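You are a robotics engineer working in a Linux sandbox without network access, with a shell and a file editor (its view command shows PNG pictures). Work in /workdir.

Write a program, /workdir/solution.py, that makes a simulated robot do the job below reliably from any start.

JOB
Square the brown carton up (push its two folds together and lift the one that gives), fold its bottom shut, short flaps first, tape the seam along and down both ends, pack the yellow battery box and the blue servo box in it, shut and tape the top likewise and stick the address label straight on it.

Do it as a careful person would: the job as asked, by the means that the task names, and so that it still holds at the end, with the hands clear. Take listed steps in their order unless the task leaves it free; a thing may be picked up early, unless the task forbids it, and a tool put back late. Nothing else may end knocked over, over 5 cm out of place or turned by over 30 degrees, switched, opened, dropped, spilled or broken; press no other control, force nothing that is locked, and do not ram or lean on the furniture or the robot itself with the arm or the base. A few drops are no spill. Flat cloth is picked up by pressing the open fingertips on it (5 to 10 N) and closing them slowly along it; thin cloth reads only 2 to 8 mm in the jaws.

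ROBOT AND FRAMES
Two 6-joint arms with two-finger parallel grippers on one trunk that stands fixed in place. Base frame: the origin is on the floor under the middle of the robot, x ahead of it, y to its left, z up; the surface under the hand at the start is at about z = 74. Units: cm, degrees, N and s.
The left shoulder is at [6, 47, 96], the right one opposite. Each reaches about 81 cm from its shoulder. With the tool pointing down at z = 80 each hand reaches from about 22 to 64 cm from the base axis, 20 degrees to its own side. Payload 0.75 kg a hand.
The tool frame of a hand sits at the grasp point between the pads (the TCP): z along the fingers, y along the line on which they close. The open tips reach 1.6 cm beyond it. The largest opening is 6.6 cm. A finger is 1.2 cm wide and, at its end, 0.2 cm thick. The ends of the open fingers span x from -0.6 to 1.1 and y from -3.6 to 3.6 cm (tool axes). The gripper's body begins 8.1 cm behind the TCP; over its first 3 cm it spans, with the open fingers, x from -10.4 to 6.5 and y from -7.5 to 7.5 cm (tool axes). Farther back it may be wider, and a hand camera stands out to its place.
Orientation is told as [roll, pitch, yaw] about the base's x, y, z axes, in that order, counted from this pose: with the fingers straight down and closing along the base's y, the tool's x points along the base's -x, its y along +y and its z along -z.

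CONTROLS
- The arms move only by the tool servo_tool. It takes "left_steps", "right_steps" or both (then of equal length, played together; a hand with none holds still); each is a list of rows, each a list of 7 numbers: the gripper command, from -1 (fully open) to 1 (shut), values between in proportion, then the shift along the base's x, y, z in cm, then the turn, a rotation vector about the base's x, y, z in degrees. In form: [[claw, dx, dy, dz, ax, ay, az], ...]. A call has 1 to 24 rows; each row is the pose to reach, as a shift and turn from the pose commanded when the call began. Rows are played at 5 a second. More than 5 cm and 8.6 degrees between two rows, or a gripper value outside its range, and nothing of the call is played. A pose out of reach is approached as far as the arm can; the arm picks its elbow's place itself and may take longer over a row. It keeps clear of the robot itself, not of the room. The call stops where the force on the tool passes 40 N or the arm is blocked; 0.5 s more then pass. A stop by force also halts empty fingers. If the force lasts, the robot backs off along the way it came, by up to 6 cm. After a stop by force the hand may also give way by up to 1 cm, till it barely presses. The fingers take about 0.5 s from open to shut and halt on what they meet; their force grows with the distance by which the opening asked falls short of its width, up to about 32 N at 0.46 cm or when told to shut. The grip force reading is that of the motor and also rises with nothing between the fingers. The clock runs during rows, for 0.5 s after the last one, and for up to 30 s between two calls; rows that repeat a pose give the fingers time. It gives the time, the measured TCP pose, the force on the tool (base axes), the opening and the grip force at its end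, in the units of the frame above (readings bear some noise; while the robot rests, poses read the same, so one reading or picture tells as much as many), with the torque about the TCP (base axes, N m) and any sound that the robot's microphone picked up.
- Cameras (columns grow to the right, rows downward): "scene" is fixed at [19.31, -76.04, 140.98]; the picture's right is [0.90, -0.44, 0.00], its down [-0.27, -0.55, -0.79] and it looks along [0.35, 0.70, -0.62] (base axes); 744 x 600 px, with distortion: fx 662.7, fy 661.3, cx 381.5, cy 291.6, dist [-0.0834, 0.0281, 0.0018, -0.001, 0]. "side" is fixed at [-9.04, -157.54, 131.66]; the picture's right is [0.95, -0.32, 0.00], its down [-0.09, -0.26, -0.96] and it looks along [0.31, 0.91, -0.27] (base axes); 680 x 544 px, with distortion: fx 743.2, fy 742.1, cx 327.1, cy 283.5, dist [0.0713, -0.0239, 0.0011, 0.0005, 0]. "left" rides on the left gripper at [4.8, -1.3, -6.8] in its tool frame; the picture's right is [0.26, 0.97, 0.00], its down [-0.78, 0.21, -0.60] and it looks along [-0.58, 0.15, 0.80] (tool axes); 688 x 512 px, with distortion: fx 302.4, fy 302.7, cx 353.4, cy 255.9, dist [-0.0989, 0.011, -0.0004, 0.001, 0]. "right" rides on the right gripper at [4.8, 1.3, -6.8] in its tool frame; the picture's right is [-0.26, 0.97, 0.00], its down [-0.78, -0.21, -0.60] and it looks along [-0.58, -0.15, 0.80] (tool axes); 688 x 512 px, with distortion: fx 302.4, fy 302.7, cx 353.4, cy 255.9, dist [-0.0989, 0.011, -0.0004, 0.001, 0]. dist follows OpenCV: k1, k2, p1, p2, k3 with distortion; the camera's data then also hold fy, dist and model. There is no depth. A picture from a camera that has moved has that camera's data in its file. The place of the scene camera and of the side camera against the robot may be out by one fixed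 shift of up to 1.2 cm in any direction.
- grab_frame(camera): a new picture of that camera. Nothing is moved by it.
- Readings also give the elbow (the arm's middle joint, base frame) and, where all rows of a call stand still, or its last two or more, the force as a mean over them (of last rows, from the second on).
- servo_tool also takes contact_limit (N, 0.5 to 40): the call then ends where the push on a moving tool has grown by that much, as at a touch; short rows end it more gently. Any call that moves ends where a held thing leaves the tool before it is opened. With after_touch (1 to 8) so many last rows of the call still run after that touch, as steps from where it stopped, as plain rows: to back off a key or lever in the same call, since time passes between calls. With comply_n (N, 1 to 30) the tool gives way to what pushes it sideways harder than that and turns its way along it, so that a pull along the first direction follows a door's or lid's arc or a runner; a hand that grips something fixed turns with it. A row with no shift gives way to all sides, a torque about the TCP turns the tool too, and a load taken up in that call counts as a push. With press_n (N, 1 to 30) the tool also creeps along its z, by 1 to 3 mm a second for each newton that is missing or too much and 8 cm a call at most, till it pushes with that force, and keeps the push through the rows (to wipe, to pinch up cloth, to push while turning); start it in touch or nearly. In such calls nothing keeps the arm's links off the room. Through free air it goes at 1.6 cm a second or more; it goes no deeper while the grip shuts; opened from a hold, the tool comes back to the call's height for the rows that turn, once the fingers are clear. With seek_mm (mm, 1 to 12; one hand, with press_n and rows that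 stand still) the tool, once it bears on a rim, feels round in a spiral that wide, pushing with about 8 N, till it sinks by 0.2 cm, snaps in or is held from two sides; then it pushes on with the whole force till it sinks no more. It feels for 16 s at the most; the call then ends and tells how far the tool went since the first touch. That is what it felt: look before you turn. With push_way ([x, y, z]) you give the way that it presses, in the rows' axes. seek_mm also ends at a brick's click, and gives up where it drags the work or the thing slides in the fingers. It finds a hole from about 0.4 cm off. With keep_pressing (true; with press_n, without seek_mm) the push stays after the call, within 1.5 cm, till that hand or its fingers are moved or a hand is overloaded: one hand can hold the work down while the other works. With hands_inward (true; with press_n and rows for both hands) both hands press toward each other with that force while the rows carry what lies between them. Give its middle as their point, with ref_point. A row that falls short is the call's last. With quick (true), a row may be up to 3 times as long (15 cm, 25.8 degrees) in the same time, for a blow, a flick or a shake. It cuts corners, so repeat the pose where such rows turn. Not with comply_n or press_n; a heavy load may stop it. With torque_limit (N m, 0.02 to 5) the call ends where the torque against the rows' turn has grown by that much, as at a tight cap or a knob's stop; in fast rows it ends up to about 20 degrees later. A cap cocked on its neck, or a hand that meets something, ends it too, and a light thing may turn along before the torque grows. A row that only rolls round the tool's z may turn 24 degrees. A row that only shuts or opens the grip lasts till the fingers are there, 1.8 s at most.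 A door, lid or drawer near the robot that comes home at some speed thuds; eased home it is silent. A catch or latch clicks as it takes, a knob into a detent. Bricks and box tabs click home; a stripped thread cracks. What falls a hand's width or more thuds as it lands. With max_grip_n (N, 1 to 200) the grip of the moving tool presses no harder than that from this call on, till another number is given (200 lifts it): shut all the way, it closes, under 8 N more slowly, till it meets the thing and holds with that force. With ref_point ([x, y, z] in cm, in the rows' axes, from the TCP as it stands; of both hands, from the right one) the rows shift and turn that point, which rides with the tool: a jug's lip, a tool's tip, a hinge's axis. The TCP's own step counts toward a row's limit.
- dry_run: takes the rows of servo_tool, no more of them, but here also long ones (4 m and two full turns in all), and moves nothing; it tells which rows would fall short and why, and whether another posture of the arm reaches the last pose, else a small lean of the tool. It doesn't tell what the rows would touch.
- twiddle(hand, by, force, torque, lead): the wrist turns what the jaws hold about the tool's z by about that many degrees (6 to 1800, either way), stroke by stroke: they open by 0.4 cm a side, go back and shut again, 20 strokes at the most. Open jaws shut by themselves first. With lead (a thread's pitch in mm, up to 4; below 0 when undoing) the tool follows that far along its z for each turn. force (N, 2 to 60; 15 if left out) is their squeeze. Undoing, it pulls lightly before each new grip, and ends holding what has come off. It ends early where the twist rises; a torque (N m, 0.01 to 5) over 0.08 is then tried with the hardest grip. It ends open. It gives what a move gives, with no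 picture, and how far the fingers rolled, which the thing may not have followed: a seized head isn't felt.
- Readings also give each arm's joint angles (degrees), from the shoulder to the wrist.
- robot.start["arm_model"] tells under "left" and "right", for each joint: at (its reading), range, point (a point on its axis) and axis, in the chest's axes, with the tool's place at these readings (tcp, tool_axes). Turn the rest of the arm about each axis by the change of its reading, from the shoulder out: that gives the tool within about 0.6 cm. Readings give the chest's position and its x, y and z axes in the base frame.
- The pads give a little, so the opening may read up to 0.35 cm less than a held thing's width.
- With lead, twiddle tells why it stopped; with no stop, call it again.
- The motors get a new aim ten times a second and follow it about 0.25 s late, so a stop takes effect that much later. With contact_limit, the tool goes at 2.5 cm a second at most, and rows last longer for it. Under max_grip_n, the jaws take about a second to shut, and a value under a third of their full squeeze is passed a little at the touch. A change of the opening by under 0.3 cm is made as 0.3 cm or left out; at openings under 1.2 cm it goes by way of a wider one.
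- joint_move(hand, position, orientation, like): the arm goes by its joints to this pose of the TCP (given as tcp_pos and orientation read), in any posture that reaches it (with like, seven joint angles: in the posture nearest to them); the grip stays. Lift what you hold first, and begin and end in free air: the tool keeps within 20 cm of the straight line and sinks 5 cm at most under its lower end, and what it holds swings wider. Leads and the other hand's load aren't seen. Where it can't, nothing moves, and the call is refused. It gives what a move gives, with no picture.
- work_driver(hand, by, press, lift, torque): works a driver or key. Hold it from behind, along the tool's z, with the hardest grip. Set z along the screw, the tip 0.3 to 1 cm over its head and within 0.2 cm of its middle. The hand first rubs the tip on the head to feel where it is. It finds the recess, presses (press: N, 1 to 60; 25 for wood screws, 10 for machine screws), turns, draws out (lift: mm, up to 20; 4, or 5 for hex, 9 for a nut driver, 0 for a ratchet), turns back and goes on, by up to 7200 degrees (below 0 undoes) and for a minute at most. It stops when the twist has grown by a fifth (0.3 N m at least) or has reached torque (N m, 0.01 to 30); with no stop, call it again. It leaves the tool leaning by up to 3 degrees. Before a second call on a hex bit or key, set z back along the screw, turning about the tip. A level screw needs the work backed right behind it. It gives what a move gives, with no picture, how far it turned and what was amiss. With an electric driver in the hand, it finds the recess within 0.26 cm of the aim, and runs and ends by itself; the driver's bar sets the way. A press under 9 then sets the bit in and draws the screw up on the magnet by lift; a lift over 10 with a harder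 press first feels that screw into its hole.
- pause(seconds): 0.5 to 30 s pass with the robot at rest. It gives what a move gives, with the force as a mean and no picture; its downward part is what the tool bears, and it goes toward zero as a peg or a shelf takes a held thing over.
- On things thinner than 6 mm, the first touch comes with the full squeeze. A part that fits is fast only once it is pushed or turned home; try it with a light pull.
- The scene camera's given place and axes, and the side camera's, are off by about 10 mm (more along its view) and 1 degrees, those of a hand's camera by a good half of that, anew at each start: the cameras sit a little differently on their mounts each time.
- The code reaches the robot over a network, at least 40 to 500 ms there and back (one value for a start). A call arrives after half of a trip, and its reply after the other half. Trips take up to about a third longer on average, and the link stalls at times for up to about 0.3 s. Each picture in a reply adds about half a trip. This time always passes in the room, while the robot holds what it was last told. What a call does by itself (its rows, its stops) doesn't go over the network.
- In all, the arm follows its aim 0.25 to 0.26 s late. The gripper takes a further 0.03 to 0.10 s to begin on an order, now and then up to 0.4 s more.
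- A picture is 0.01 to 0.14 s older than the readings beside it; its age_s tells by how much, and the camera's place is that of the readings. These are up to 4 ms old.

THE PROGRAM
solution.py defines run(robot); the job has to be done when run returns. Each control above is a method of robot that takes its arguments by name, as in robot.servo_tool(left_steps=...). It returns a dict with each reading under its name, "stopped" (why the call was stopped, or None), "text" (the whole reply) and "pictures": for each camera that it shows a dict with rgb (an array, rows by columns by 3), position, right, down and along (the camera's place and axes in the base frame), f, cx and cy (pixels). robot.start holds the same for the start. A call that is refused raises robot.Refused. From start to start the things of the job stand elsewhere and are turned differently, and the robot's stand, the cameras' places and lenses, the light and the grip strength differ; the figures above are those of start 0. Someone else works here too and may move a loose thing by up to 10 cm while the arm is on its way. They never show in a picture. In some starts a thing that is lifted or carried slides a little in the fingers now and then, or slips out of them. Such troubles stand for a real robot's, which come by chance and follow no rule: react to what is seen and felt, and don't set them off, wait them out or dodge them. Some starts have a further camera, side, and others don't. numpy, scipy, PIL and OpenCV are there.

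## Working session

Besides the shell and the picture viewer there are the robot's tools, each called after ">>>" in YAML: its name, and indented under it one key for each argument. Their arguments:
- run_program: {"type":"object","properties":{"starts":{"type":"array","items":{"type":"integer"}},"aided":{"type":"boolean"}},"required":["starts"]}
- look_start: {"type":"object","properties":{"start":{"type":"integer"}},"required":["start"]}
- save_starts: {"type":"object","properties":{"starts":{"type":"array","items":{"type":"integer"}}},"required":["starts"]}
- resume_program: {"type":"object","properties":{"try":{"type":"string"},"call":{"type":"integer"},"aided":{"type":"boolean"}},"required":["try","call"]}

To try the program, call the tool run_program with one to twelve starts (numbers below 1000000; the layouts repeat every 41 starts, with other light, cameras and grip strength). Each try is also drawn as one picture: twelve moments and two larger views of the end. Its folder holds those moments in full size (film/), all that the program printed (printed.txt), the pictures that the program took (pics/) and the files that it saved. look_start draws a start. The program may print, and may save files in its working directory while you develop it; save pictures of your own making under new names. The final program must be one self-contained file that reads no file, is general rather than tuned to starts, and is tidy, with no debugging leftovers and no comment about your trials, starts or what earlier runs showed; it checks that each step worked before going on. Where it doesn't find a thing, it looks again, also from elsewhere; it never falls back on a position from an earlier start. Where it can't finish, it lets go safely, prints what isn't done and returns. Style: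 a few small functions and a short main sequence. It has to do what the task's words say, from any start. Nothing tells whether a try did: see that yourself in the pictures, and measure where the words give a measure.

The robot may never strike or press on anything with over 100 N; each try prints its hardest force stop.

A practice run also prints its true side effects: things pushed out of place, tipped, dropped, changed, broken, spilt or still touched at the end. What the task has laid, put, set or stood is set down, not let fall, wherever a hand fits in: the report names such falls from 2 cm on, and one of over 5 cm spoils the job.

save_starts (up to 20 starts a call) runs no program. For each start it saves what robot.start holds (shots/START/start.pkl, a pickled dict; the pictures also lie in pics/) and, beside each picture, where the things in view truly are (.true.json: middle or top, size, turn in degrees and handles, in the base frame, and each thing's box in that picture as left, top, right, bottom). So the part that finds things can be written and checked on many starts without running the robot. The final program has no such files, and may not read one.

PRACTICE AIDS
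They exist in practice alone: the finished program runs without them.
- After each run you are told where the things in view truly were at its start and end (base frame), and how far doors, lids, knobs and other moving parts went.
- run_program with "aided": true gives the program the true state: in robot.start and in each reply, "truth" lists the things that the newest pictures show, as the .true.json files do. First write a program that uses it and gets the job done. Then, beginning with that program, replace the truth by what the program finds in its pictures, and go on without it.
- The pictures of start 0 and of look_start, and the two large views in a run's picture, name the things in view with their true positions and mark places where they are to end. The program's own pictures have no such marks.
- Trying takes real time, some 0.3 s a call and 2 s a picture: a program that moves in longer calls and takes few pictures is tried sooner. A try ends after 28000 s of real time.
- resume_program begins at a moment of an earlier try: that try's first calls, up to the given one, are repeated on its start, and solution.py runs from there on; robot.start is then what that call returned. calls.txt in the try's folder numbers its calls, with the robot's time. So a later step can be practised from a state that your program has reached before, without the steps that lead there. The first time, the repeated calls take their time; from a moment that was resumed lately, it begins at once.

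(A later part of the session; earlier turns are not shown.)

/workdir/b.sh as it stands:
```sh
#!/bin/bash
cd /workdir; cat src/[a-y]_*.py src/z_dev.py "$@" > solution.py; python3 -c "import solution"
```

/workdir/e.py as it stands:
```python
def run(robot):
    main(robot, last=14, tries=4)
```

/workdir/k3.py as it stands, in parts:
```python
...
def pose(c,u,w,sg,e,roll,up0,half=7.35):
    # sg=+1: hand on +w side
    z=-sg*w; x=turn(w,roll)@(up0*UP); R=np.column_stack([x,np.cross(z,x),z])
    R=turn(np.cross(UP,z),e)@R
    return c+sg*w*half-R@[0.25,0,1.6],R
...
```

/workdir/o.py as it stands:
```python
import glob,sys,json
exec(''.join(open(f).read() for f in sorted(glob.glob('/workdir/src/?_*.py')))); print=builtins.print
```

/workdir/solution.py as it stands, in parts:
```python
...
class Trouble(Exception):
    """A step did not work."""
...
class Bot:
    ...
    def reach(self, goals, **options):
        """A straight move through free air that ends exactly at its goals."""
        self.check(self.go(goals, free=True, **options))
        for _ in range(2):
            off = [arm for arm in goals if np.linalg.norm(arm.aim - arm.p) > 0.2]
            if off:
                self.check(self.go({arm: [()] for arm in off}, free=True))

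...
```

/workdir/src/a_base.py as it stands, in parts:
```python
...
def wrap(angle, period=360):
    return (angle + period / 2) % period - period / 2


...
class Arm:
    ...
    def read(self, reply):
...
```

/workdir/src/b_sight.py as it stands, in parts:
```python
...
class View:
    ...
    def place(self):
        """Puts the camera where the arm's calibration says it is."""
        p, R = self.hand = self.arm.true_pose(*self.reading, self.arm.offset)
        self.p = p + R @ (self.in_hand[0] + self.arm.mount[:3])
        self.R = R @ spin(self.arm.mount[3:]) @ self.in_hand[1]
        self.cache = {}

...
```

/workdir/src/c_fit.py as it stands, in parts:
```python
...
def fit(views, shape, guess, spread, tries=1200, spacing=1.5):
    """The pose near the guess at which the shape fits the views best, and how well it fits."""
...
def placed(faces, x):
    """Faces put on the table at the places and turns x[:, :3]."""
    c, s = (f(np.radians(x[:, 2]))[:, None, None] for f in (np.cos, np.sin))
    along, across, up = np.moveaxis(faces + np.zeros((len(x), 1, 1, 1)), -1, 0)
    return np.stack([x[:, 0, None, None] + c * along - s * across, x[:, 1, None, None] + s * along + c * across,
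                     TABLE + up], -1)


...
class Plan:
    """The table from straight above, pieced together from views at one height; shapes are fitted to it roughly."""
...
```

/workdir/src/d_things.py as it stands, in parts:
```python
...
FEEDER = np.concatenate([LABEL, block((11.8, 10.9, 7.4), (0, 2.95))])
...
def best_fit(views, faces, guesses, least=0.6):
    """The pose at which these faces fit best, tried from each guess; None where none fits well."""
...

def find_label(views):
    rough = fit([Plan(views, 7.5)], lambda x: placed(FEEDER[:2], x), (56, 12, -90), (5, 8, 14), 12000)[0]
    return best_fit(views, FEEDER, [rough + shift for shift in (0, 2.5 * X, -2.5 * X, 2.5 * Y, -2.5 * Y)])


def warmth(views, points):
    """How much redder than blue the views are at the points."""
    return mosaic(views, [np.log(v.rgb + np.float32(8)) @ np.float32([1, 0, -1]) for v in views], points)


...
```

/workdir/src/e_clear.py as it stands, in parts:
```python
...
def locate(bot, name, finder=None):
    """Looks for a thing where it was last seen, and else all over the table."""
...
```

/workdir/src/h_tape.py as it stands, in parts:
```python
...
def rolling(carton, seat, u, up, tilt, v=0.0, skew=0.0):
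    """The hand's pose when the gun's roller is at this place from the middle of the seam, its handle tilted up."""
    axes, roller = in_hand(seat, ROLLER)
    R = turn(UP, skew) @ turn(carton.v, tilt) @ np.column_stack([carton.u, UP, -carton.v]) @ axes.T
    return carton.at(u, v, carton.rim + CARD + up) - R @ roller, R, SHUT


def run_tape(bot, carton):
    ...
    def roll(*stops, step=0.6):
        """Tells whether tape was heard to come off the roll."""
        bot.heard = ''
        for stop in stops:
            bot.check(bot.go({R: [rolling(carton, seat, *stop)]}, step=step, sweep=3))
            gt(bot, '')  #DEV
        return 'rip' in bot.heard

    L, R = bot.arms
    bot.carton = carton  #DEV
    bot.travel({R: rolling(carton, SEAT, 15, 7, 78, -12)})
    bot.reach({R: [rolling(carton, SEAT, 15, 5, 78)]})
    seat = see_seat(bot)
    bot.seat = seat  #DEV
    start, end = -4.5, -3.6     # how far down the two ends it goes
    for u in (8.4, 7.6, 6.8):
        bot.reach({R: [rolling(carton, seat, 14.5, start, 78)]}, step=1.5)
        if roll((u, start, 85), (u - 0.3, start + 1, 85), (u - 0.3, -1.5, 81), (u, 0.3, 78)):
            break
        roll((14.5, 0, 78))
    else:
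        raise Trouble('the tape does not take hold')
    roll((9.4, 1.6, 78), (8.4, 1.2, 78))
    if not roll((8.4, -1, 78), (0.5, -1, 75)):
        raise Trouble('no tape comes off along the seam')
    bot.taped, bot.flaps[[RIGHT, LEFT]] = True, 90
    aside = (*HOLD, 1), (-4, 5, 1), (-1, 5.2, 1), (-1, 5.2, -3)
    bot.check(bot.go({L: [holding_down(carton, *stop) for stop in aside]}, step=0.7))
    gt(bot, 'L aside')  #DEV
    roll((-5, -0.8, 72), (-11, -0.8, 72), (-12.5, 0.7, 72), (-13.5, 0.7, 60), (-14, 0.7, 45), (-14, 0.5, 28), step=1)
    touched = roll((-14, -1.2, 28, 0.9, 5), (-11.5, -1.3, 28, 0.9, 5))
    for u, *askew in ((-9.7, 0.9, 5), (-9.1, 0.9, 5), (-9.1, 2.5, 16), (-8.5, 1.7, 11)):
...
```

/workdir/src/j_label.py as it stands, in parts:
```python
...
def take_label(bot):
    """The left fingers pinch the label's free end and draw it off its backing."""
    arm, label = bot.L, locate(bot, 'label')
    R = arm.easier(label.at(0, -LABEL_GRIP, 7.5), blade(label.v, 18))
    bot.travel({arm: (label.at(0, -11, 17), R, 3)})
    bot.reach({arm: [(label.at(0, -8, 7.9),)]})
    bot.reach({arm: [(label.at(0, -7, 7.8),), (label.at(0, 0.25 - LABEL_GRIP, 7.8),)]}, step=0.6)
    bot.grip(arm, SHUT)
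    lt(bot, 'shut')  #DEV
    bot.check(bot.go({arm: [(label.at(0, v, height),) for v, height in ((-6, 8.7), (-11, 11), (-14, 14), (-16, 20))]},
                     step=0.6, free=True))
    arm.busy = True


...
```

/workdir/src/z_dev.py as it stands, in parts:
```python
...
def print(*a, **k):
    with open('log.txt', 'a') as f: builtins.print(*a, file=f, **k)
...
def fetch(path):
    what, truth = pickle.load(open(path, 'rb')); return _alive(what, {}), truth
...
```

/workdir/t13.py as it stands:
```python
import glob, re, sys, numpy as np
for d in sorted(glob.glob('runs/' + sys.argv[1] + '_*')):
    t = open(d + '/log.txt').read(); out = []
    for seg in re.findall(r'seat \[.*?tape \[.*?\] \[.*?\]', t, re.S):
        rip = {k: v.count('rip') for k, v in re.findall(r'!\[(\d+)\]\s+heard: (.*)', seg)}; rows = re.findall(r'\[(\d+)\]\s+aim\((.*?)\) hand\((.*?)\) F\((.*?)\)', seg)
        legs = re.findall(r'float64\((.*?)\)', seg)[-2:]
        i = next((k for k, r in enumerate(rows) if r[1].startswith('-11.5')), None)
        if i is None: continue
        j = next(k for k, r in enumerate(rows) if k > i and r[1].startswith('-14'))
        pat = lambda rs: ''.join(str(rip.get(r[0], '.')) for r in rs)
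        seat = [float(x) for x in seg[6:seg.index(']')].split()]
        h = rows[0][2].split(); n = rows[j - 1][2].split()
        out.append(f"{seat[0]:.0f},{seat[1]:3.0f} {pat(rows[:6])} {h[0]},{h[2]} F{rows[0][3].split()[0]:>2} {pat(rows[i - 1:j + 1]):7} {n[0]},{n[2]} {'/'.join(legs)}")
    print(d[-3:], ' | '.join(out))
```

>>> run_program:
  starts: [1031,1034,1036,1037]
  aided: true

```text
start 1031: the program ran to its end; ended at 2111 s after 896 calls; force stops 0; side effects: none; picture: runs/145_start1031/film.png
truly, at the start (base frame, cm): brown carton middle [46.0, -5.1, 74.2], turned -105.0 degrees; yellow battery box middle [43.5, 16.2, 75.7], turned -68.0 degrees; brown carton inside top [42.2, -4.1, 81.3], turned -105.0 degrees; blue servo box middle [33.5, 17.5, 75.4], turned 0.0 degrees; address label middle [53.2, 17.7, 81.5], turned -88.0 degrees; brown carton back bottom flap middle [34.5, -16.5, 75.1], turned to 0.0 degrees (shut 90.0, open 0.0); brown carton right bottom flap middle [34.0, -19.5, 74.4], turned to -0.0 degrees (shut 90.0, open 0.0); brown carton front bottom flap middle [38.2, -3.0, 74.2], turned to 0.0 degrees (shut 90.0, open 0.0); brown carton left bottom flap middle [39.3, -0.2, 74.8], turned to 0.0 degrees (shut 90.0, open 0.0); brown carton back wall middle [42.3, -18.6, 75.1], turned to 178.0 degrees (shut 90.0, open 0.0); brown carton right wall middle [41.5, -21.6, 74.4], turned to 2.0 degrees (shut 90.0, open 0.0); brown carton left wall middle [46.8, -2.2, 74.8], turned to 2.0 degrees (shut 90.0, open 0.0); label feeder middle [55.8, 17.8, 77.7], turned -88.0 degrees; brown carton back top flap middle [50.2, -20.8, 75.1], turned to 0.0 degrees (shut 90.0, open 0.0); brown carton right top flap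 middle [49.0, -23.6, 74.4], turned to -0.0 degrees (shut 90.0, open 0.0); brown carton front top flap middle [53.8, -7.3, 74.2], turned to 0.0 degrees (shut 90.0, open 0.0)
truly, at the end (base frame, cm): brown carton middle [34.3, -19.0, 78.7], turned 159.0 degrees; yellow battery box middle [36.7, -11.7, 76.1], turned -111.0 degrees; brown carton inside top [36.9, -12.3, 74.8], turned 159.0 degrees; blue servo box middle [37.2, -10.2, 79.2], turned -111.0 degrees; address label middle [35.7, -14.9, 83.5], turned -112.0 degrees; red tape gun middle [47.5, -38.0, 76.9], turned 5.0 degrees
truly, parts that move: brown carton back bottom flap turns from 90 (shut) to 0 (open) degrees: 0 at the start, -49.9 to 90.7 on the way, 90 at the end; brown carton right bottom flap turns from 90 (shut) to 0 (open) degrees: -0 at the start, -0.4 to 171.1 on the way, 93.8 at the end; brown carton front bottom flap turns from 90 (shut) to 0 (open) degrees: 0 at the start, -1.5 to 90.9 on the way, 90 at the end; brown carton left bottom flap turns from 90 (shut) to 0 (open) degrees: 0 at the start, 0 to 172 on the way, 94.3 at the end; brown carton back wall turns from 90 (shut) to 0 (open) degrees: 178 at the start, 45 to 178 on the way, 92.8 at the end; brown carton right wall turns from 90 (shut) to 0 (open) degrees: 2 at the start, 2 to 135 on the way, 87.2 at the end; brown carton left wall turns from 90 (shut) to 0 (open) degrees: 2 at the start, 2 to 135 on the way, 87.2 at the end; brown carton back top flap turns from 90 (shut) to 0 (open) degrees: 0 at the start, -0.4 to 90.6 on the way, 90.4 at the end

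start 1034: the program ran to its end; ended at 2484 s after 1077 calls; force stops 0; side effects: none; picture: runs/145_start1034/film.png
truly, at the start (base frame, cm): yellow battery box middle [41.2, 6.6, 75.7], turned -98.0 degrees; brown carton inside top [42.7, -11.6, 81.3], turned -117.0 degrees; blue servo box middle [33.1, 8.1, 75.4], turned 82.0 degrees; address label middle [56.3, 8.3, 81.5], turned -94.0 degrees; brown carton back bottom flap middle [32.7, -22.2, 75.1], turned to 0.0 degrees (shut 90.0, open 0.0); brown carton left bottom flap middle [40.7, -7.2, 74.8], turned to 0.0 degrees (shut 90.0, open 0.0); brown carton right bottom flap middle [31.6, -25.1, 74.4], turned to -0.0 degrees (shut 90.0, open 0.0); brown carton back wall middle [39.9, -25.9, 75.1], turned to 178.0 degrees (shut 90.0, open 0.0); brown carton front bottom flap middle [39.0, -9.7, 74.2], turned to 0.0 degrees (shut 90.0, open 0.0); label feeder middle [58.9, 8.2, 77.7], turned -94.0 degrees; brown carton right wall middle [38.5, -28.6, 74.4], turned to 2.0 degrees (shut 90.0, open 0.0); brown carton left wall middle [47.6, -10.7, 74.8], turned to 2.0 degrees (shut 90.0, open 0.0); brown carton back top flap middle [47.2, -29.6, 75.1], turned to 0.0 degrees (shut 90.0, open 0.0); brown carton right top flap middle [45.5, -32.1, 74.4], turned to -0.0 degrees (shut 90.0, open 0.0); brown carton front top flap middle [53.5, -17.1, 74.2], turned to 0.0 degrees (shut 90.0, open 0.0); brown carton left top flap middle [54.5, -14.2, 74.8], turned to 0.0 degrees (shut 90.0, open 0.0)
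truly, at the end (base frame, cm): brown carton middle [34.5, -18.5, 78.7], turned 160.0 degrees; address label middle [35.7, -14.5, 83.5], turned -111.0 degrees; red tape gun middle [45.8, -45.8, 76.9], turned -4.0 degrees
truly, parts that move: brown carton back bottom flap turns from 90 (shut) to 0 (open) degrees: 0 at the start, -46.8 to 90.5 on the way, 90 at the end; brown carton left bottom flap turns from 90 (shut) to 0 (open) degrees: 0 at the start, 0 to 169.2 on the way, 95.1 at the end; brown carton right bottom flap turns from 90 (shut) to 0 (open) degrees: -0 at the start, -0.4 to 170.5 on the way, 90.3 at the end; brown carton back wall turns from 90 (shut) to 0 (open) degrees: 178 at the start, 45 to 178 on the way, 92.7 at the end; brown carton front bottom flap turns from 90 (shut) to 0 (open) degrees: 0 at the start, -1.3 to 90.8 on the way, 90 at the end; brown carton right wall turns from 90 (shut) to 0 (open) degrees: 2 at the start, 2 to 135 on the way, 87.3 at the end; brown carton left wall turns from 90 (shut) to 0 (open) degrees: 2 at the start, 2 to 135 on the way, 87.3 at the end; brown carton back top flap turns from 90 (shut) to 0 (open) degrees: 0 at the start, -0.7 to 90.4 on the way, 90.2 at the end

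start 1036: the program ran to its end; ended at 2130 s after 924 calls; force stops 0; side effects: none; picture: runs/145_start1036/film.png
truly, at the start (base frame, cm): brown carton middle [37.4, -12.0, 74.2], turned -93.0 degrees; yellow battery box middle [48.5, 8.2, 75.7], turned -40.0 degrees; brown carton inside top [33.4, -11.8, 81.3], turned -93.0 degrees; blue servo box middle [35.8, 4.8, 75.4], turned 81.0 degrees; address label middle [63.4, 8.4, 81.5], turned -90.0 degrees; brown carton back wall middle [36.6, -26.0, 75.1], turned to 178.0 degrees (shut 90.0, open 0.0); brown carton left wall middle [37.6, -9.0, 74.8], turned to 2.0 degrees (shut 90.0, open 0.0); brown carton back top flap middle [44.8, -26.5, 75.1], turned to 0.0 degrees (shut 90.0, open 0.0); brown carton front top flap middle [45.5, -12.5, 74.2], turned to 0.0 degrees (shut 90.0, open 0.0); brown carton left top flap middle [45.3, -9.5, 74.8], turned to 0.0 degrees (shut 90.0, open 0.0); brown carton back bottom flap middle [28.5, -25.6, 75.1], turned to 0.0 degrees (shut 90.0, open 0.0); brown carton front bottom flap middle [29.3, -11.6, 74.2], turned to 0.0 degrees (shut 90.0, open 0.0); brown carton left bottom flap middle [29.8, -8.6, 74.8], turned to 0.0 degrees (shut 90.0, open 0.0); brown carton right wall middle [36.5, -29.0, 74.4], turned to 2.0 degrees (shut 90.0, open 0.0); brown carton right top flap middle [44.2, -29.4, 74.4], turned to -0.0 degrees (shut 90.0, open 0.0); brown carton right bottom flap middle [28.8, -28.6, 74.4], turned to -0.0 degrees (shut 90.0, open 0.0)
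truly, at the end (base frame, cm): brown carton middle [33.7, -18.8, 78.7], turned 161.0 degrees; yellow battery box middle [35.7, -11.5, 76.1], turned -108.0 degrees; brown carton inside top [36.0, -12.0, 74.8], turned 161.0 degrees; blue servo box middle [36.0, -10.1, 79.2], turned 71.0 degrees; address label middle [34.9, -14.5, 83.5], turned -110.0 degrees; red tape gun middle [45.7, -44.5, 76.9], turned 10.0 degrees
truly, parts that move: brown carton back wall turns from 90 (shut) to 0 (open) degrees: 178 at the start, 45 to 178 on the way, 92.8 at the end; brown carton left wall turns from 90 (shut) to 0 (open) degrees: 2 at the start, 2 to 135 on the way, 87.2 at the end; brown carton back top flap turns from 90 (shut) to 0 (open) degrees: 0 at the start, -0.6 to 90.4 on the way, 90.3 at the end; brown carton front top flap turns from 90 (shut) to 0 (open) degrees: 0 at the start, -1.5 to 90.4 on the way, 90.3 at the end; brown carton left top flap turns from 90 (shut) to 0 (open) degrees: 0 at the start, 0 to 166.9 on the way, 92.6 at the end; brown carton back bottom flap turns from 90 (shut) to 0 (open) degrees: 0 at the start, -52 to 90.5 on the way, 90 at the end; brown carton front bottom flap turns from 90 (shut) to 0 (open) degrees: 0 at the start, -0.8 to 90.7 on the way, 90 at the end; brown carton left bottom flap turns from 90 (shut) to 0 (open) degrees: 0 at the start, 0 to 168.5 on the way, 92.3 at the end

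start 1037: the program ran to its end; ended at 2178 s after 935 calls; force stops 0; side effects: none; picture: runs/145_start1037/film.png
truly, at the start (base frame, cm): brown carton middle [39.8, -10.0, 74.2], turned -77.0 degrees; yellow battery box middle [43.2, 8.4, 75.7], turned 25.0 degrees; brown carton inside top [36.0, -10.9, 81.3], turned -77.0 degrees; blue servo box middle [31.4, 6.8, 75.4], turned 131.0 degrees; address label middle [54.6, 12.9, 81.5], turned -86.0 degrees; brown carton back wall middle [43.0, -23.6, 75.1], turned to 178.0 degrees (shut 90.0, open 0.0); brown carton back bottom flap middle [35.1, -25.4, 75.1], turned to 0.0 degrees (shut 90.0, open 0.0); brown carton left wall middle [39.1, -7.0, 74.8], turned to 2.0 degrees (shut 90.0, open 0.0); brown carton front bottom flap middle [31.9, -11.8, 74.2], turned to 0.0 degrees (shut 90.0, open 0.0); brown carton left bottom flap middle [31.6, -8.8, 74.8], turned to 0.0 degrees (shut 90.0, open 0.0); brown carton right wall middle [43.7, -26.5, 74.4], turned to 2.0 degrees (shut 90.0, open 0.0); brown carton back top flap middle [50.9, -21.7, 75.1], turned to 0.0 degrees (shut 90.0, open 0.0); brown carton right bottom flap middle [36.1, -28.3, 74.4], turned to -0.0 degrees (shut 90.0, open 0.0); brown carton front top flap middle [47.7, -8.1, 74.2], turned to 0.0 degrees (shut 90.0, open 0.0); brown carton left top flap middle [46.7, -5.3, 74.8], turned to 0.0 degrees (shut 90.0, open 0.0); brown carton right top flap middle [51.2, -24.8, 74.4], turned to -0.0 degrees (shut 90.0, open 0.0)
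truly, at the end (base frame, cm): brown carton middle [34.9, -19.0, 78.7], turned 159.0 degrees; yellow battery box middle [37.4, -11.7, 76.1], turned -112.0 degrees; address label middle [35.9, -14.8, 83.5], turned -112.0 degrees; red tape gun middle [42.8, -42.5, 76.9], turned -2.0 degrees
truly, parts that move: brown carton back wall turns from 90 (shut) to 0 (open) degrees: 178 at the start, 45 to 178 on the way, 92.8 at the end; brown carton back bottom flap turns from 90 (shut) to 0 (open) degrees: 0 at the start, -51.3 to 90.7 on the way, 90 at the end; brown carton left wall turns from 90 (shut) to 0 (open) degrees: 2 at the start, 2 to 135 on the way, 87.2 at the end; brown carton front bottom flap turns from 90 (shut) to 0 (open) degrees: 0 at the start, -2.4 to 90.8 on the way, 90 at the end; brown carton left bottom flap turns from 90 (shut) to 0 (open) degrees: 0 at the start, 0 to 170 on the way, 95.1 at the end; brown carton right wall turns from 90 (shut) to 0 (open) degrees: 2 at the start, 2 to 135 on the way, 87.2 at the end; brown carton back top flap turns from 90 (shut) to 0 (open) degrees: 0 at the start, -2 to 90.5 on the way, 90.4 at the end; brown carton right bottom flap turns from 90 (shut) to 0 (open) degrees: -0 at the start, -0.8 to 170.6 on the way, 93.7 at the end
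```

```bash
cd /workdir && cp final/solution_v3.py solution.py; python3 t13.py 145; for s in 1031 1034 1036 1037; do echo "-- $s"; grep -B1 "FAILED" runs/145_start$s/log.txt | cut -c1-150; done; echo; for d in runs/145_* runs/142_* runs/130_* runs/129_*; do echo "${d##*_} $(sed -n '/^== 12/,/^== 13/p' $d/log.txt | grep -A1 ' fits' | grep -v '^--' | sed 's/   fits //; s/   seen label \[[^]]*\]//' | tr '\n' ' ' | tr -s ' ' | cut -c1-230)"; done
```

```text
031 47, -1 111... 10.5,-4.7 F11 ..1.1.  -10.3,-3.7 6.5/6.5 | 49, -1 1111.. 10.7,-4.5 F12 ..1.11  -10.4,-3.7 8.0/8.0
034 45, -8 .11... 9.9,-4.5 F10 .....1... -8.8,-3.3 6.2/6.5 | 46, -5 .1.... 9.7,-4.5 F 8 ...1..1 -9.5,-3.6 1.0/8.0 | 47, -2 .....1 9.7,-4.6 F10 ..1.2.  -9.9,-3.3 8.0/8.0
036 48,  0 1.1... 10.0,-4.6 F11 ....1... -9.7,-3.8 6.7/6.5 | 48,  0 111... 10.0,-4.6 F11 ...1.2. -9.6,-3.8 8.0/8.0
037 49, -2 111... 10.6,-4.6 F12 ..1.1.  -10.2,-3.6 6.5/6.5 | 48, -2 111... 10.6,-4.5 F11 .11.2.  -10.2,-3.5 8.0/8.0
-- 1031
-- 1034
the blue box is not in the fingers
FAILED at ['1944 pack_blue', '1926 pack_box', '1069 pick_box']
--
the blue box does not lie ready
FAILED at ['1944 pack_blue', '1926 pack_box', '1058 pick_box', '1874 plan_packing']
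--
the tape does not run along the seam and down both ends
FAILED at ['1811 shut_and_tape']
-- 1036
the yellow box is not in the fingers
FAILED at ['1120 park_boxes', '1107 park_box', '1069 pick_box']
-- 1037
the blue box is not in the fingers
FAILED at ['1944 pack_blue', '1926 pack_box', '1069 pick_box']
--
the blue box does not lie ready
FAILED at ['1944 pack_blue', '1926 pack_box', '1058 pick_box', '1874 plan_packing']

start1031 [ 53.23 17.98 -88.12] 1.39 [1.39 1.38 1.38 1.39 0.63 1.39 1.39 1.38 1.38 1.39] err [ 0.14 -0.03] -0.3 z 81.5 
start1034 [ 56.35 7.86 -94.29] 1.64 [1.64 1.64 0.97 1.64 1.64 1.64 1.64 1. 1.64 1.64] err [ 0.01 -0.06] -0.0 z 81.5 
start1036 [ 64.29 7.67 -90.04] 1.23 [1.22 1.22 1.22 1.23 1.22 1.22 1.22 1.22 1.22 1.22] err [-0.03 -0.03] 0.7 z 81.5 
start1037 [ 53.91 13.06 -86.4 ] 1.24 [1.23 1.24 1.24 1.24 1.23 1.23 1.23 1.24 1.24 1.23] err [ 0.05 -0.2 ] -1.0 z 81.5 
start300 [ 51.31 19.33 -102.17] 1.68 [1.67 1.67 1.01 1.67 0.77 1.67 1.67 1.68 1.68 1.67] err [-0.04 -0.02] -0.7 z 81.5 
start301 [ 60.89 16.5 -91.25] 1.23 [1.23 1.23 1.23 1.22 1.22 1.22 1.22 1.22 1.22 1.23] err [ 0. -0.06] 0.1 z 81.5 
start302 [ 64.05 13.75 -89.73] 1.46 [1.45 1.46 1.45 1.46 0.32 1.45 1.46 1.45 1.45 0.32] err [-0.12 -0.02] 0.3 z 81.5 
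start303 [ 48.78 2.07 -96.67] 1.41 [0.91 1.41 0.63 0.58 1.18 0.92 1.41 0.92 1.41 1.41] err [ 0.01 -0.06] 0.1 z 81.5 
start304 [ 56.85 4.52 -106.87] 1.38 [1.37 1.38 0.88 0.55 0.58 1.37 1.37 1.37 0.55 1.38] err [-0.06 -0.01] -0.2 z 81.5 
start305 [ 55.4 16.59 -100.05] 1.32 [1.32 1.32 0.88 1.32 0.63 1.32 1.32 0.91 1.32 1.32] err [ 0.08 -0.22] -0.4 z 81.5 
start306 [ 63.62 9.22 -88.84] 1.31 [1.31 1.3 1.31 1.3 0.66 1.31 1.3 1.31 1.3 1.31] err [ 0.1 -0.11] -0.3 z 81.5 
start307 [ 53.63 8.66 -86.87] 1.54 [1.54 1.53 0.88 1.54 0.71 1.53 1.54 1.53 1.54 1.54] err [-0.01 -0.06] 0.0 z 81.5 
start261 [ 63.79 14. -89.45] 1.36 [1.36 1.36 1.36 1.36 0.4 1.36 1.36 1.36 1.36 1.36] err [0.03 0.01] 0.3 z 81.5 
start262 [ 48.81 2. -96.69] 1.41 [1.41 1.41 0.96 1.41 1.41 1.41 1.41 0.98 1.41 1.41] err [-0.02 -0.12] -0.0 z 81.5 
start263 [ 56.84 4.45 -106.98] 1.49 [1.49 1.49 1.49 1.49 1.49 1.49 1.49 1.49 1.49 1.49] err [-0.02 -0.08] -0.2 z 81.5 
start264 [ 55.35 16.52 -99.89] 1.63 [1.62 1.62 1.62 1.63 1.63 1.63 1.63 1.63 1.63 1.63] err [-0.01 -0.07] -0.3 z 81.5 
start265 [ 63.48 9.26 -88.22] 1.26 [1.26 1.26 0.79 1.26 1.26 1.26 1.26 1.26 1.26 1.26] err [ 0.04 -0.12] 0.1 z 81.5 
start266 [ 53.79 8.46 -87.06] 1.42 [1.41 1.41 1.41 1.42 0.7 1.42 1.42 1.41 1.41 1.41] err [ 0.02 -0.11] 0.1 z 81.5 
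start267 [ 55.43 18.46 -86.54] 1.58 [1.57 1.57 1.58 1.57 1.58 1.57 1.58 1.58 1.57 1.58] err [ 0.01 -0.04] -0.6 z 81.5 
start268 [ 50.08 11.56 -70.08] 1.44 [0.96 1.43 0.95 0.96 0.65 0.96 1.44 0.96 0.96 0.96] err [-0.05 -0.07] -0.5 z 81.5 
start253 [ 58.07 6.62 -86.27] 1.29 [1.29 1.29 1.29 1.29 0.52 1.29 1.29 1.29 1.29 0.5 ] err [-0.03 0. ] -0.3 z 81.5 
start254 [ 56.2 13.9 -92.46] 1.31 [1.31 1.31 1.31 1.3 0.68 1.31 1.31 1.31 1.31 1.3 ] err [ 0.12 -0.16] 0.0 z 81.5 
start255 [ 56.23 8.07 -94.02] 1.74 [1.74 1.73 1.08 1.73 1.73 1.74 1.73 1.1 1.73 1.74] err [ 0.04 -0.08] 0.0 z 81.5 
start256 [ 53.29 7.98 -89.55] 1.60 [1.6 1.6 0.99 1.6 1.6 1.6 1.6 0.99 1.6 1.6 ] err [-0.04 -0.13] -0.0 z 81.5 
start257 [ 64.13 7.71 -89.94] 1.28 [1.28 1.28 1.28 1.28 1.27 1.27 1.27 1.27 1.28 1.27] err [ 0.05 -0.1 ] 0.6 z 81.5 
start258 [ 54.1 12.84 -86.47] 1.63 [1.62 1.62 1.62 1.63 1.62 1.62 1.62 1.62 1.62 1.63] err [-0.05 -0.08] -0.8 z 81.5 
start259 [ 51.29 19.23 -102.16] 1.56 [1.56 1.56 1.56 1.56 0.65 1.56 1.56 1.56 1.56 1.56] err [-0.01 0.01] -0.6 z 81.5 
start260 [ 60.64 16.71 -91.2 ] 1.10 [1.1 1.1 1.1 1.1 0.34 1.1 1.1 1.1 1.1 0.35] err [-0.06 0.01] -0.0 z 81.5 [ 60.64 16.71 -91.12] 1.10 [1.1 1.09 1.1 1.09 0.31 1.1 1.1 1.1 1.1 0.46] err [-0.06 0.01] 0.1 z 81.5 [ 60.62 16.72 -91.14] 1.08 [1
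```

```bash
cd /workdir
cat > t15.py <<'E'
exec(open('/workdir/o.py').read())
import copy
def label_views(d):
    out = []
    for f in sorted(glob.glob(d + '/*_look.pk'), key=lambda f: int(f.split('/')[-1].split('_')[0]))[-14:]:
        views, T = fetch(f)
        if len(views) == 1 and 'address label' in T and T['address label']['centre'][2] < 82 and np.linalg.norm(views[0].p[:2] - T['address label']['centre'][:2]) < 16 and views[0].p[2] < 104.5: out.append((views, T['address label']))
    return out
if __name__ == '__main__':
    (views, t), = label_views('runs/145_start1037')[:1]
    print(views[0].p, t['centre'], t['yaw'])
    views[0].rgb = np.ascontiguousarray(cv2.imread('runs/144_start1037/pics/874_left.png')[..., ::-1]); views[0].cache = {}
    print(fit([Plan(views, 7.5)], lambda x: placed(FEEDER[:2], x), (56, 12, -90), (5, 8, 14), 12000))
    print(find_label(views)); print(best_fit(views, FEEDER, [(54, 13, -86)]))
E
python3 t15.py; grep -n "^def spots" -B14 -A22 src/d_things.py; grep -n "^LABEL" -A2 src/d_things.py; grep -n "^class Plan" -A22 src/*.py | cut -c1-170
```

```text
[ 54.68  13.26 103.24] [54.6, 12.9, 81.5] -86.0
(array([ 66.39,  11.42, -72.11]), np.float64(0.4728550906298836))
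   fits [ 59.96  13.33 -87.93] 0.41 [0.18 0.23 0.35 0.36 0.41 0.3  0.27 0.41 0.27 0.41]
None
   fits [ 54.16  12.97 -86.23] 1.36 [1.36 1.36]
[ 54.16  12.97 -86.23]
51-GUN = np.concatenate([HANDLE, HUB, ring((3.3, 0.9), 5.3, 5.4)])
52-OVERTURNED_GUN = np.concatenate([block((10.8, 2.2, 3.2), (-9.6, 1.8), 0.4), ring((3.5, -0.9), 5.3, 5.4)[8:14],
53-                                 line([(13.9, 5.8), (9.5, 4.8), (-4, 3.5), (-4, -2), (6.4, -2.2), (14.5, 4.8)], 5.6)])
54-LABEL = block((7.6, 11.4, 7.5))[:1]
55-FEEDER = np.concatenate([LABEL, block((11.8, 10.9, 7.4), (0, 2.95))])
56-
57-
58-def tint(view, colour):
59-    """How much each pixel has that colour, from 0 to 1."""
60-    r, g, b = np.moveaxis(np.log(cv2.GaussianBlur(view.rgb, (0, 0), 1).astype(np.float32) + 8), -1, 0)
61-    lead = {'yellow': g - b - 2.5 * np.abs(r - g) - 0.06, 'blue': b - r - 0.28, 'red': r - 2 * g + b - 0.3}[colour]
62-    return np.clip(lead / 0.15, 0, 1) * (view.rgb.max(2) > 45)
63-
64-
65:def spots(views, colour, outlines, turns):
66-    """The two likeliest poses at which these level outlines are filled with that colour."""
67-    points = grid(Plan.low, Plan.high, TABLE + outlines[0][0, 2], 3)
68-    plan, scores = mosaic(views, [tint(v, colour) for v in views], points).astype(np.float32), []
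69-    for angle in turns:
70-        inside = np.zeros((121, 121), np.float32)
71-        for outline in outlines:
72-            cv2.fillConvexPoly(inside, np.round(60 + 3 * outline @ turn(UP, angle).T)[:, :2].astype(np.int32), 1)
73-        around = cv2.dilate(inside, np.ones((9, 9))) - inside
74-        scores.append(cv2.filter2D(plan, -1, inside / inside.sum() - 0.5 * around / around.sum(),
75-                                   borderType=cv2.BORDER_CONSTANT))
76-    scores, out = np.array(scores), []
77-    while len(out) < 2 and scores.max() > 0.25:
78-        k, i, j = np.unravel_index(scores.argmax(), scores.shape)
79-        out.append((*points[i, j, :2], turns[k]))
80-        scores[:, np.linalg.norm(points - points[i, j], axis=-1) < 7] = 0
81-    return out
82-
83-
84-def best_fit(views, faces, guesses, least=0.6):
85-    """The pose at which these faces fit best, tried from each guess; None where none fits well."""
86-    def near(guess):
87-        return fit(views, lambda x: placed(faces, x), guess, (0.6, 0.6, 6), 600, 0.8)
54:LABEL = block((7.6, 11.4, 7.5))[:1]
55-FEEDER = np.concatenate([LABEL, block((11.8, 10.9, 7.4), (0, 2.95))])
56-
src/c_fit.py:102:class Plan:
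src/c_fit.py-103-    """The table from straight above, pieced together from views at one height; shapes are fitted to it roughly."""
src/c_fit.py-104-    low, high, per_cm, p = np.array([16, -86]), np.array([76, 38]), 4, np.array([45, 0, 1e4])
src/c_fit.py-105-
src/c_fit.py-106-    def __init__(self, views, height):
src/c_fit.py-107-        points = grid(self.low, self.high, TABLE + height, self.per_cm)
src/c_fit.py-108-        rgb = mosaic(views, [cv2.GaussianBlur(v.rgb, (0, 0), 1) for v in views], points)
src/c_fit.py-109-        self.edges = functools.cache(lambda blur: edge_field(rgb, 1.0, blur).astype(np.float32))
src/c_fit.py-110-
src/c_fit.py-111-    def project(self, points):
src/c_fit.py-112-        return (points[..., :2] - self.low) * self.per_cm
src/c_fit.py-113-
src/c_fit.py-114-    def sees(self, points):
src/c_fit.py-115-        return np.ones(points.shape[:-1], bool)
```

```bash
cd /workdir && python3 - <<'E'
p='src/d_things.py'; s=open(p).read()
old=s[s.index("def find_label(views):"):s.index("def warmth(")]
new='''def find_label(views):
    plan = Plan(views, 7.5)
    guesses = [fit([plan], lambda x: placed(FEEDER[:2], x), (*xy, -90), (2.5, 4, 14), 4000)[0]
               for xy in itertools.product((50, 56, 62), (4, 17))]
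    rough = best_fit(views, FEEDER, guesses, -np.inf)
    return best_fit(views, FEEDER, [rough + shift for shift in (0, 2.5 * X, -2.5 * X, 2.5 * Y, -2.5 * Y)], 0.8)


'''
open(p,'w').write(s.replace(old,new))
E
cat > t16.py <<'E'
exec(open('/workdir/t15.py').read().split("if __name__")[0])
import re
_p = print; last = []
def print(*a, **k): last.append(a)
def test(tag, views, t):
    t0 = time.process_time(); pose = find_label(views); sc = last[-1][1].split()[-1]; first = last[-2][2]
    e = None if pose is None else (round(float(np.linalg.norm(pose[:2] - t['centre'][:2])), 1), round(float(wrap(pose[2] - t['yaw']))))
    return f"{tag}:{e} {sc} n{(first[6:] > 0.95 * first.max()).sum()} {time.process_time() - t0:.0f}s"
part = int(sys.argv[1]); out = []
if part == 0:
    (views, t), = label_views('runs/145_start1037')[:1]
    views[0].rgb = np.ascontiguousarray(cv2.imread('runs/144_start1037/pics/874_left.png')[..., ::-1]); views[0].cache = {}
    out.append(test('874', views, t))
for d in sorted(glob.glob('runs/1[234][0259]_*'))[part::2]:
    if d[5:8] not in ('129', '130', '142', '145'): continue
    for views, t in label_views(d)[:1]: out.append(test(d[-3:], views, t))
    f = sorted(glob.glob(d + '/*_survey.pk'))
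    if f:
        views, T = fetch(f[0]); out.append(test('S', views, T['address label']))
_p(' | '.join(out))
E
ls runs/145_start1037/*.pk | head -4; (timeout 560 python3 t16.py 0 > v/o0.txt 2>&1 &); timeout 560 python3 t16.py 1 > v/o1.txt 2>&1; sleep 15; cat v/o0.txt v/o1.txt | tail -12
```

```text
runs/145_start1037/00_survey.pk
runs/145_start1037/01_ck_s0_T162.9.pk
runs/145_start1037/02_look.pk
runs/145_start1037/03_look.pk
874:(0.4, 0) 1.37 n4 2s | 254:(0.3, 1) 1.31 n6 2s | S:None 0.33 n6 13s | 256:(0.3, 0) 1.60 n4 2s | S:None 0.30 n4 14s | 258:(0.5, 0) 1.63 n6 2s | S:None 0.22 n6 13s | 260:(0.5, 0) 1.10 n5 3s | S:None 0.29 n3 14s | 262:(0.8, 1) 1.41 n3 2s | S:None 0.32 n3 17s | 264:(0.4, 0) 1.63 n5 2s | S:None 0.55 n6 13s | 266:(0.4, 0) 1.42 n6 2s | S:None 0.24 n6 15s | 268:(0.3, 0) 1.43 n2 2s | S:None 0.26 n2 15s | 300:(0.7, 0) 1.68 n2 2s | S:None 0.25 n6 14s | 302:(0.9, 1) 1.46 n4 2s | S:None 0.24 n4 12s | 304:(0.4, 0) 1.37 n6 2s | S:None 0.29 n6 16s | 306:(0.8, 0) 1.31 n5 3s | S:None 0.34 n6 11s | 031:(0.3, 0) 1.39 n3 2s | S:None 0.30 n6 13s | 036:(1.2, 0) 1.23 n4 3s | S:None 0.21 n0 14s
253:(0.5, 0) 1.29 n2 2s | S:None 0.27 n6 14s | 255:(0.2, 0) 1.74 n6 2s | S:None 0.34 n6 13s | 257:(1.0, 0) 1.28 n4 3s | S:None 0.18 n4 13s | 259:(0.7, 0) 1.56 n4 2s | S:None 0.37 n6 13s | 261:(1.1, 2) 1.36 n5 3s | S:None 0.21 n2 12s | 263:(0.3, 0) 1.49 n6 2s | S:None 0.24 n6 15s | 265:(0.7, 1) 1.26 n5 3s | S:None 0.22 n6 11s | 267:(0.3, -1) 1.58 n4 2s | S:None 0.32 n5 14s | 301:(0.9, 0) 1.23 n5 3s | S:None 0.28 n3 14s | 303:(0.8, 1) 1.41 n1 2s | S:None 0.27 n3 17s | 305:(0.4, 0) 1.32 n5 2s | S:None 0.59 n5 14s | 307:(0.3, 0) 1.54 n6 2s | S:None 0.35 n6 14s | 034:(0.4, 0) 1.65 n6 2s | S:None 0.29 n6 14s | 037:(0.7, 0) 1.24 n1 2s | S:None 0.27 n6 14s
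```

```bash
cd /workdir && python3 - <<'E'
p='src/d_things.py'; s=open(p).read()
for old,new in (("def find_label(views):","def find_label(views, *seen_at):"),("rough = best_fit(views, FEEDER, guesses, -np.inf)","rough = best_fit(views, FEEDER, [*guesses, *seen_at], -np.inf)")):
    assert old in s; s=s.replace(old,new)
open(p,'w').write(s)
p='src/j_label.py'; s=open(p).read()
old="arm, label = bot.L, locate(bot, 'label')"; new="arm, label = bot.L, locate(bot, 'label', lambda views: find_label(views, bot.places['label']))"
assert old in s; open(p,'w').write(s.replace(old,new))
E
grep -n "^def survey" -A16 src/b_sight.py | cut -c1-150
cat > t17.py <<'E'
exec(open('/workdir/t16.py').read().split("part = int")[0])
out = []
for d in sorted(glob.glob('runs/14[25]_*') + glob.glob('runs/130_*'))[int(sys.argv[1])::2]:
    views, T = fetch(glob.glob(d + '/*_survey.pk')[0]); bot, _ = fetch(glob.glob(d + '/*_ck_s0*.pk')[0])
    for v in views: v.arm = bot.L if v.arm.side == 'left' else bot.R; v.place()
    out.append(test(d[-3:], views, T['address label']) + f" was {np.linalg.norm(bot.places['label'][:2] - T['address label']['centre'][:2]):.1f}")
_p(' | '.join(out))
E
(timeout 400 python3 t17.py 0 > v/o0.txt 2>&1 &); timeout 400 python3 t17.py 1 > v/o1.txt 2>&1; sleep 10; cat v/o0.txt v/o1.txt | tail -8
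```

```text
199:def survey(bot):
200-    """Looks over the table with both hands, and calibrates them on what they see."""
201-    views = []
202-    stand_aside(bot, *bot.arms)
203-    for arm in bot.arms:
204-        for q in SURVEY[arm.side]:
205-            bot.travel({arm: (*arm.forward(np.array(q, float)), OPEN)})
206-            bot.pause()
207-            views.append(photo(bot, arm))
208-        stand_aside(bot, arm)
209-    keep('survey', views)  #DEV
210-    if calibrate(bot.arms, views) > 0.1:
211-        raise Trouble('the hand cameras do not agree')
212-    for arm in bot.arms:
213-        arm.read(bot.reply)
214-        arm.rest()
215-    return views
261:(1.1, 1) 1.18 n4 12s was 1.1 | 263:(0.3, 0) 1.24 n6 16s was 0.3 | 265:(0.7, 0) 1.13 n6 12s was 0.7 | 267:(0.3, -1) 1.13 n5 13s was 0.3 | 300:(0.7, 0) 1.09 n3 15s was 0.7 | 302:(0.8, 1) 1.17 n4 13s was 0.8 | 304:(0.4, 0) 1.31 n6 16s was 0.4 | 306:(0.8, 0) 1.20 n5 12s was 0.8 | 031:(0.3, 0) 1.24 n5 12s was 0.3 | 036:(1.3, 0) 1.12 n4 13s was 1.3
262:(0.9, 1) 1.28 n3 16s was 0.9 | 264:(0.4, 0) 1.23 n6 14s was 0.4 | 266:(0.3, 0) 1.24 n6 14s was 0.3 | 268:(0.3, 0) 1.20 n4 16s was 0.3 | 301:(0.9, -1) 1.09 n6 12s was 0.9 | 303:(0.8, 1) 1.30 n3 16s was 0.8 | 305:(0.5, 0) 1.19 n6 13s was 0.5 | 307:(0.3, 0) 1.27 n6 14s was 0.3 | 034:(0.4, 0) 1.32 n6 14s was 0.4 | 037:(0.7, -1) 1.24 n5 12s was 0.7
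```

```bash
cd /workdir && python3 - <<'E'
p='src/h_tape.py'; s=open(p).read()
old=s[s.index("    for u in (8.4, 7.6, 6.8):"):s.index("    roll((9.4, 1.6, 78), (8.4, 1.2, 78))")]
new='''    bot.reach({R: [rolling(carton, seat, 14.5, start, 78)]}, step=1.5)
    for u in (8.4, 7.6, 6.8):
        touched = roll((u, start, 85))
        if touched:
            break
    if not (roll((u - 0.4, start + 1, 85), (u - 0.4, -1.5, 81), (u, 0.3, 78)) or touched):
        raise Trouble('the tape does not take hold')
'''
open(p,'w').write(s.replace(old,new))
E
sed -n '/start, end = /,/no tape comes off/p' src/h_tape.py
python3 final.py | head -4; ./b.sh e.py && echo built
```

```text
    start, end = -4.5, -3.6     # how far down the two ends it goes
    bot.reach({R: [rolling(carton, seat, 14.5, start, 78)]}, step=1.5)
    for u in (8.4, 7.6, 6.8):
        touched = roll((u, start, 85))
        if touched:
            break
    if not (roll((u - 0.4, start + 1, 85), (u - 0.4, -1.5, 81), (u, 0.3, 78)) or touched):
        raise Trouble('the tape does not take hold')
    roll((9.4, 1.6, 78), (8.4, 1.2, 78))
    if not roll((8.4, -1, 78), (0.5, -1, 75)):
        raise Trouble('no tape comes off along the seam')
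undefined []
unused globals []
unused methods []
unused attributes []
built
```

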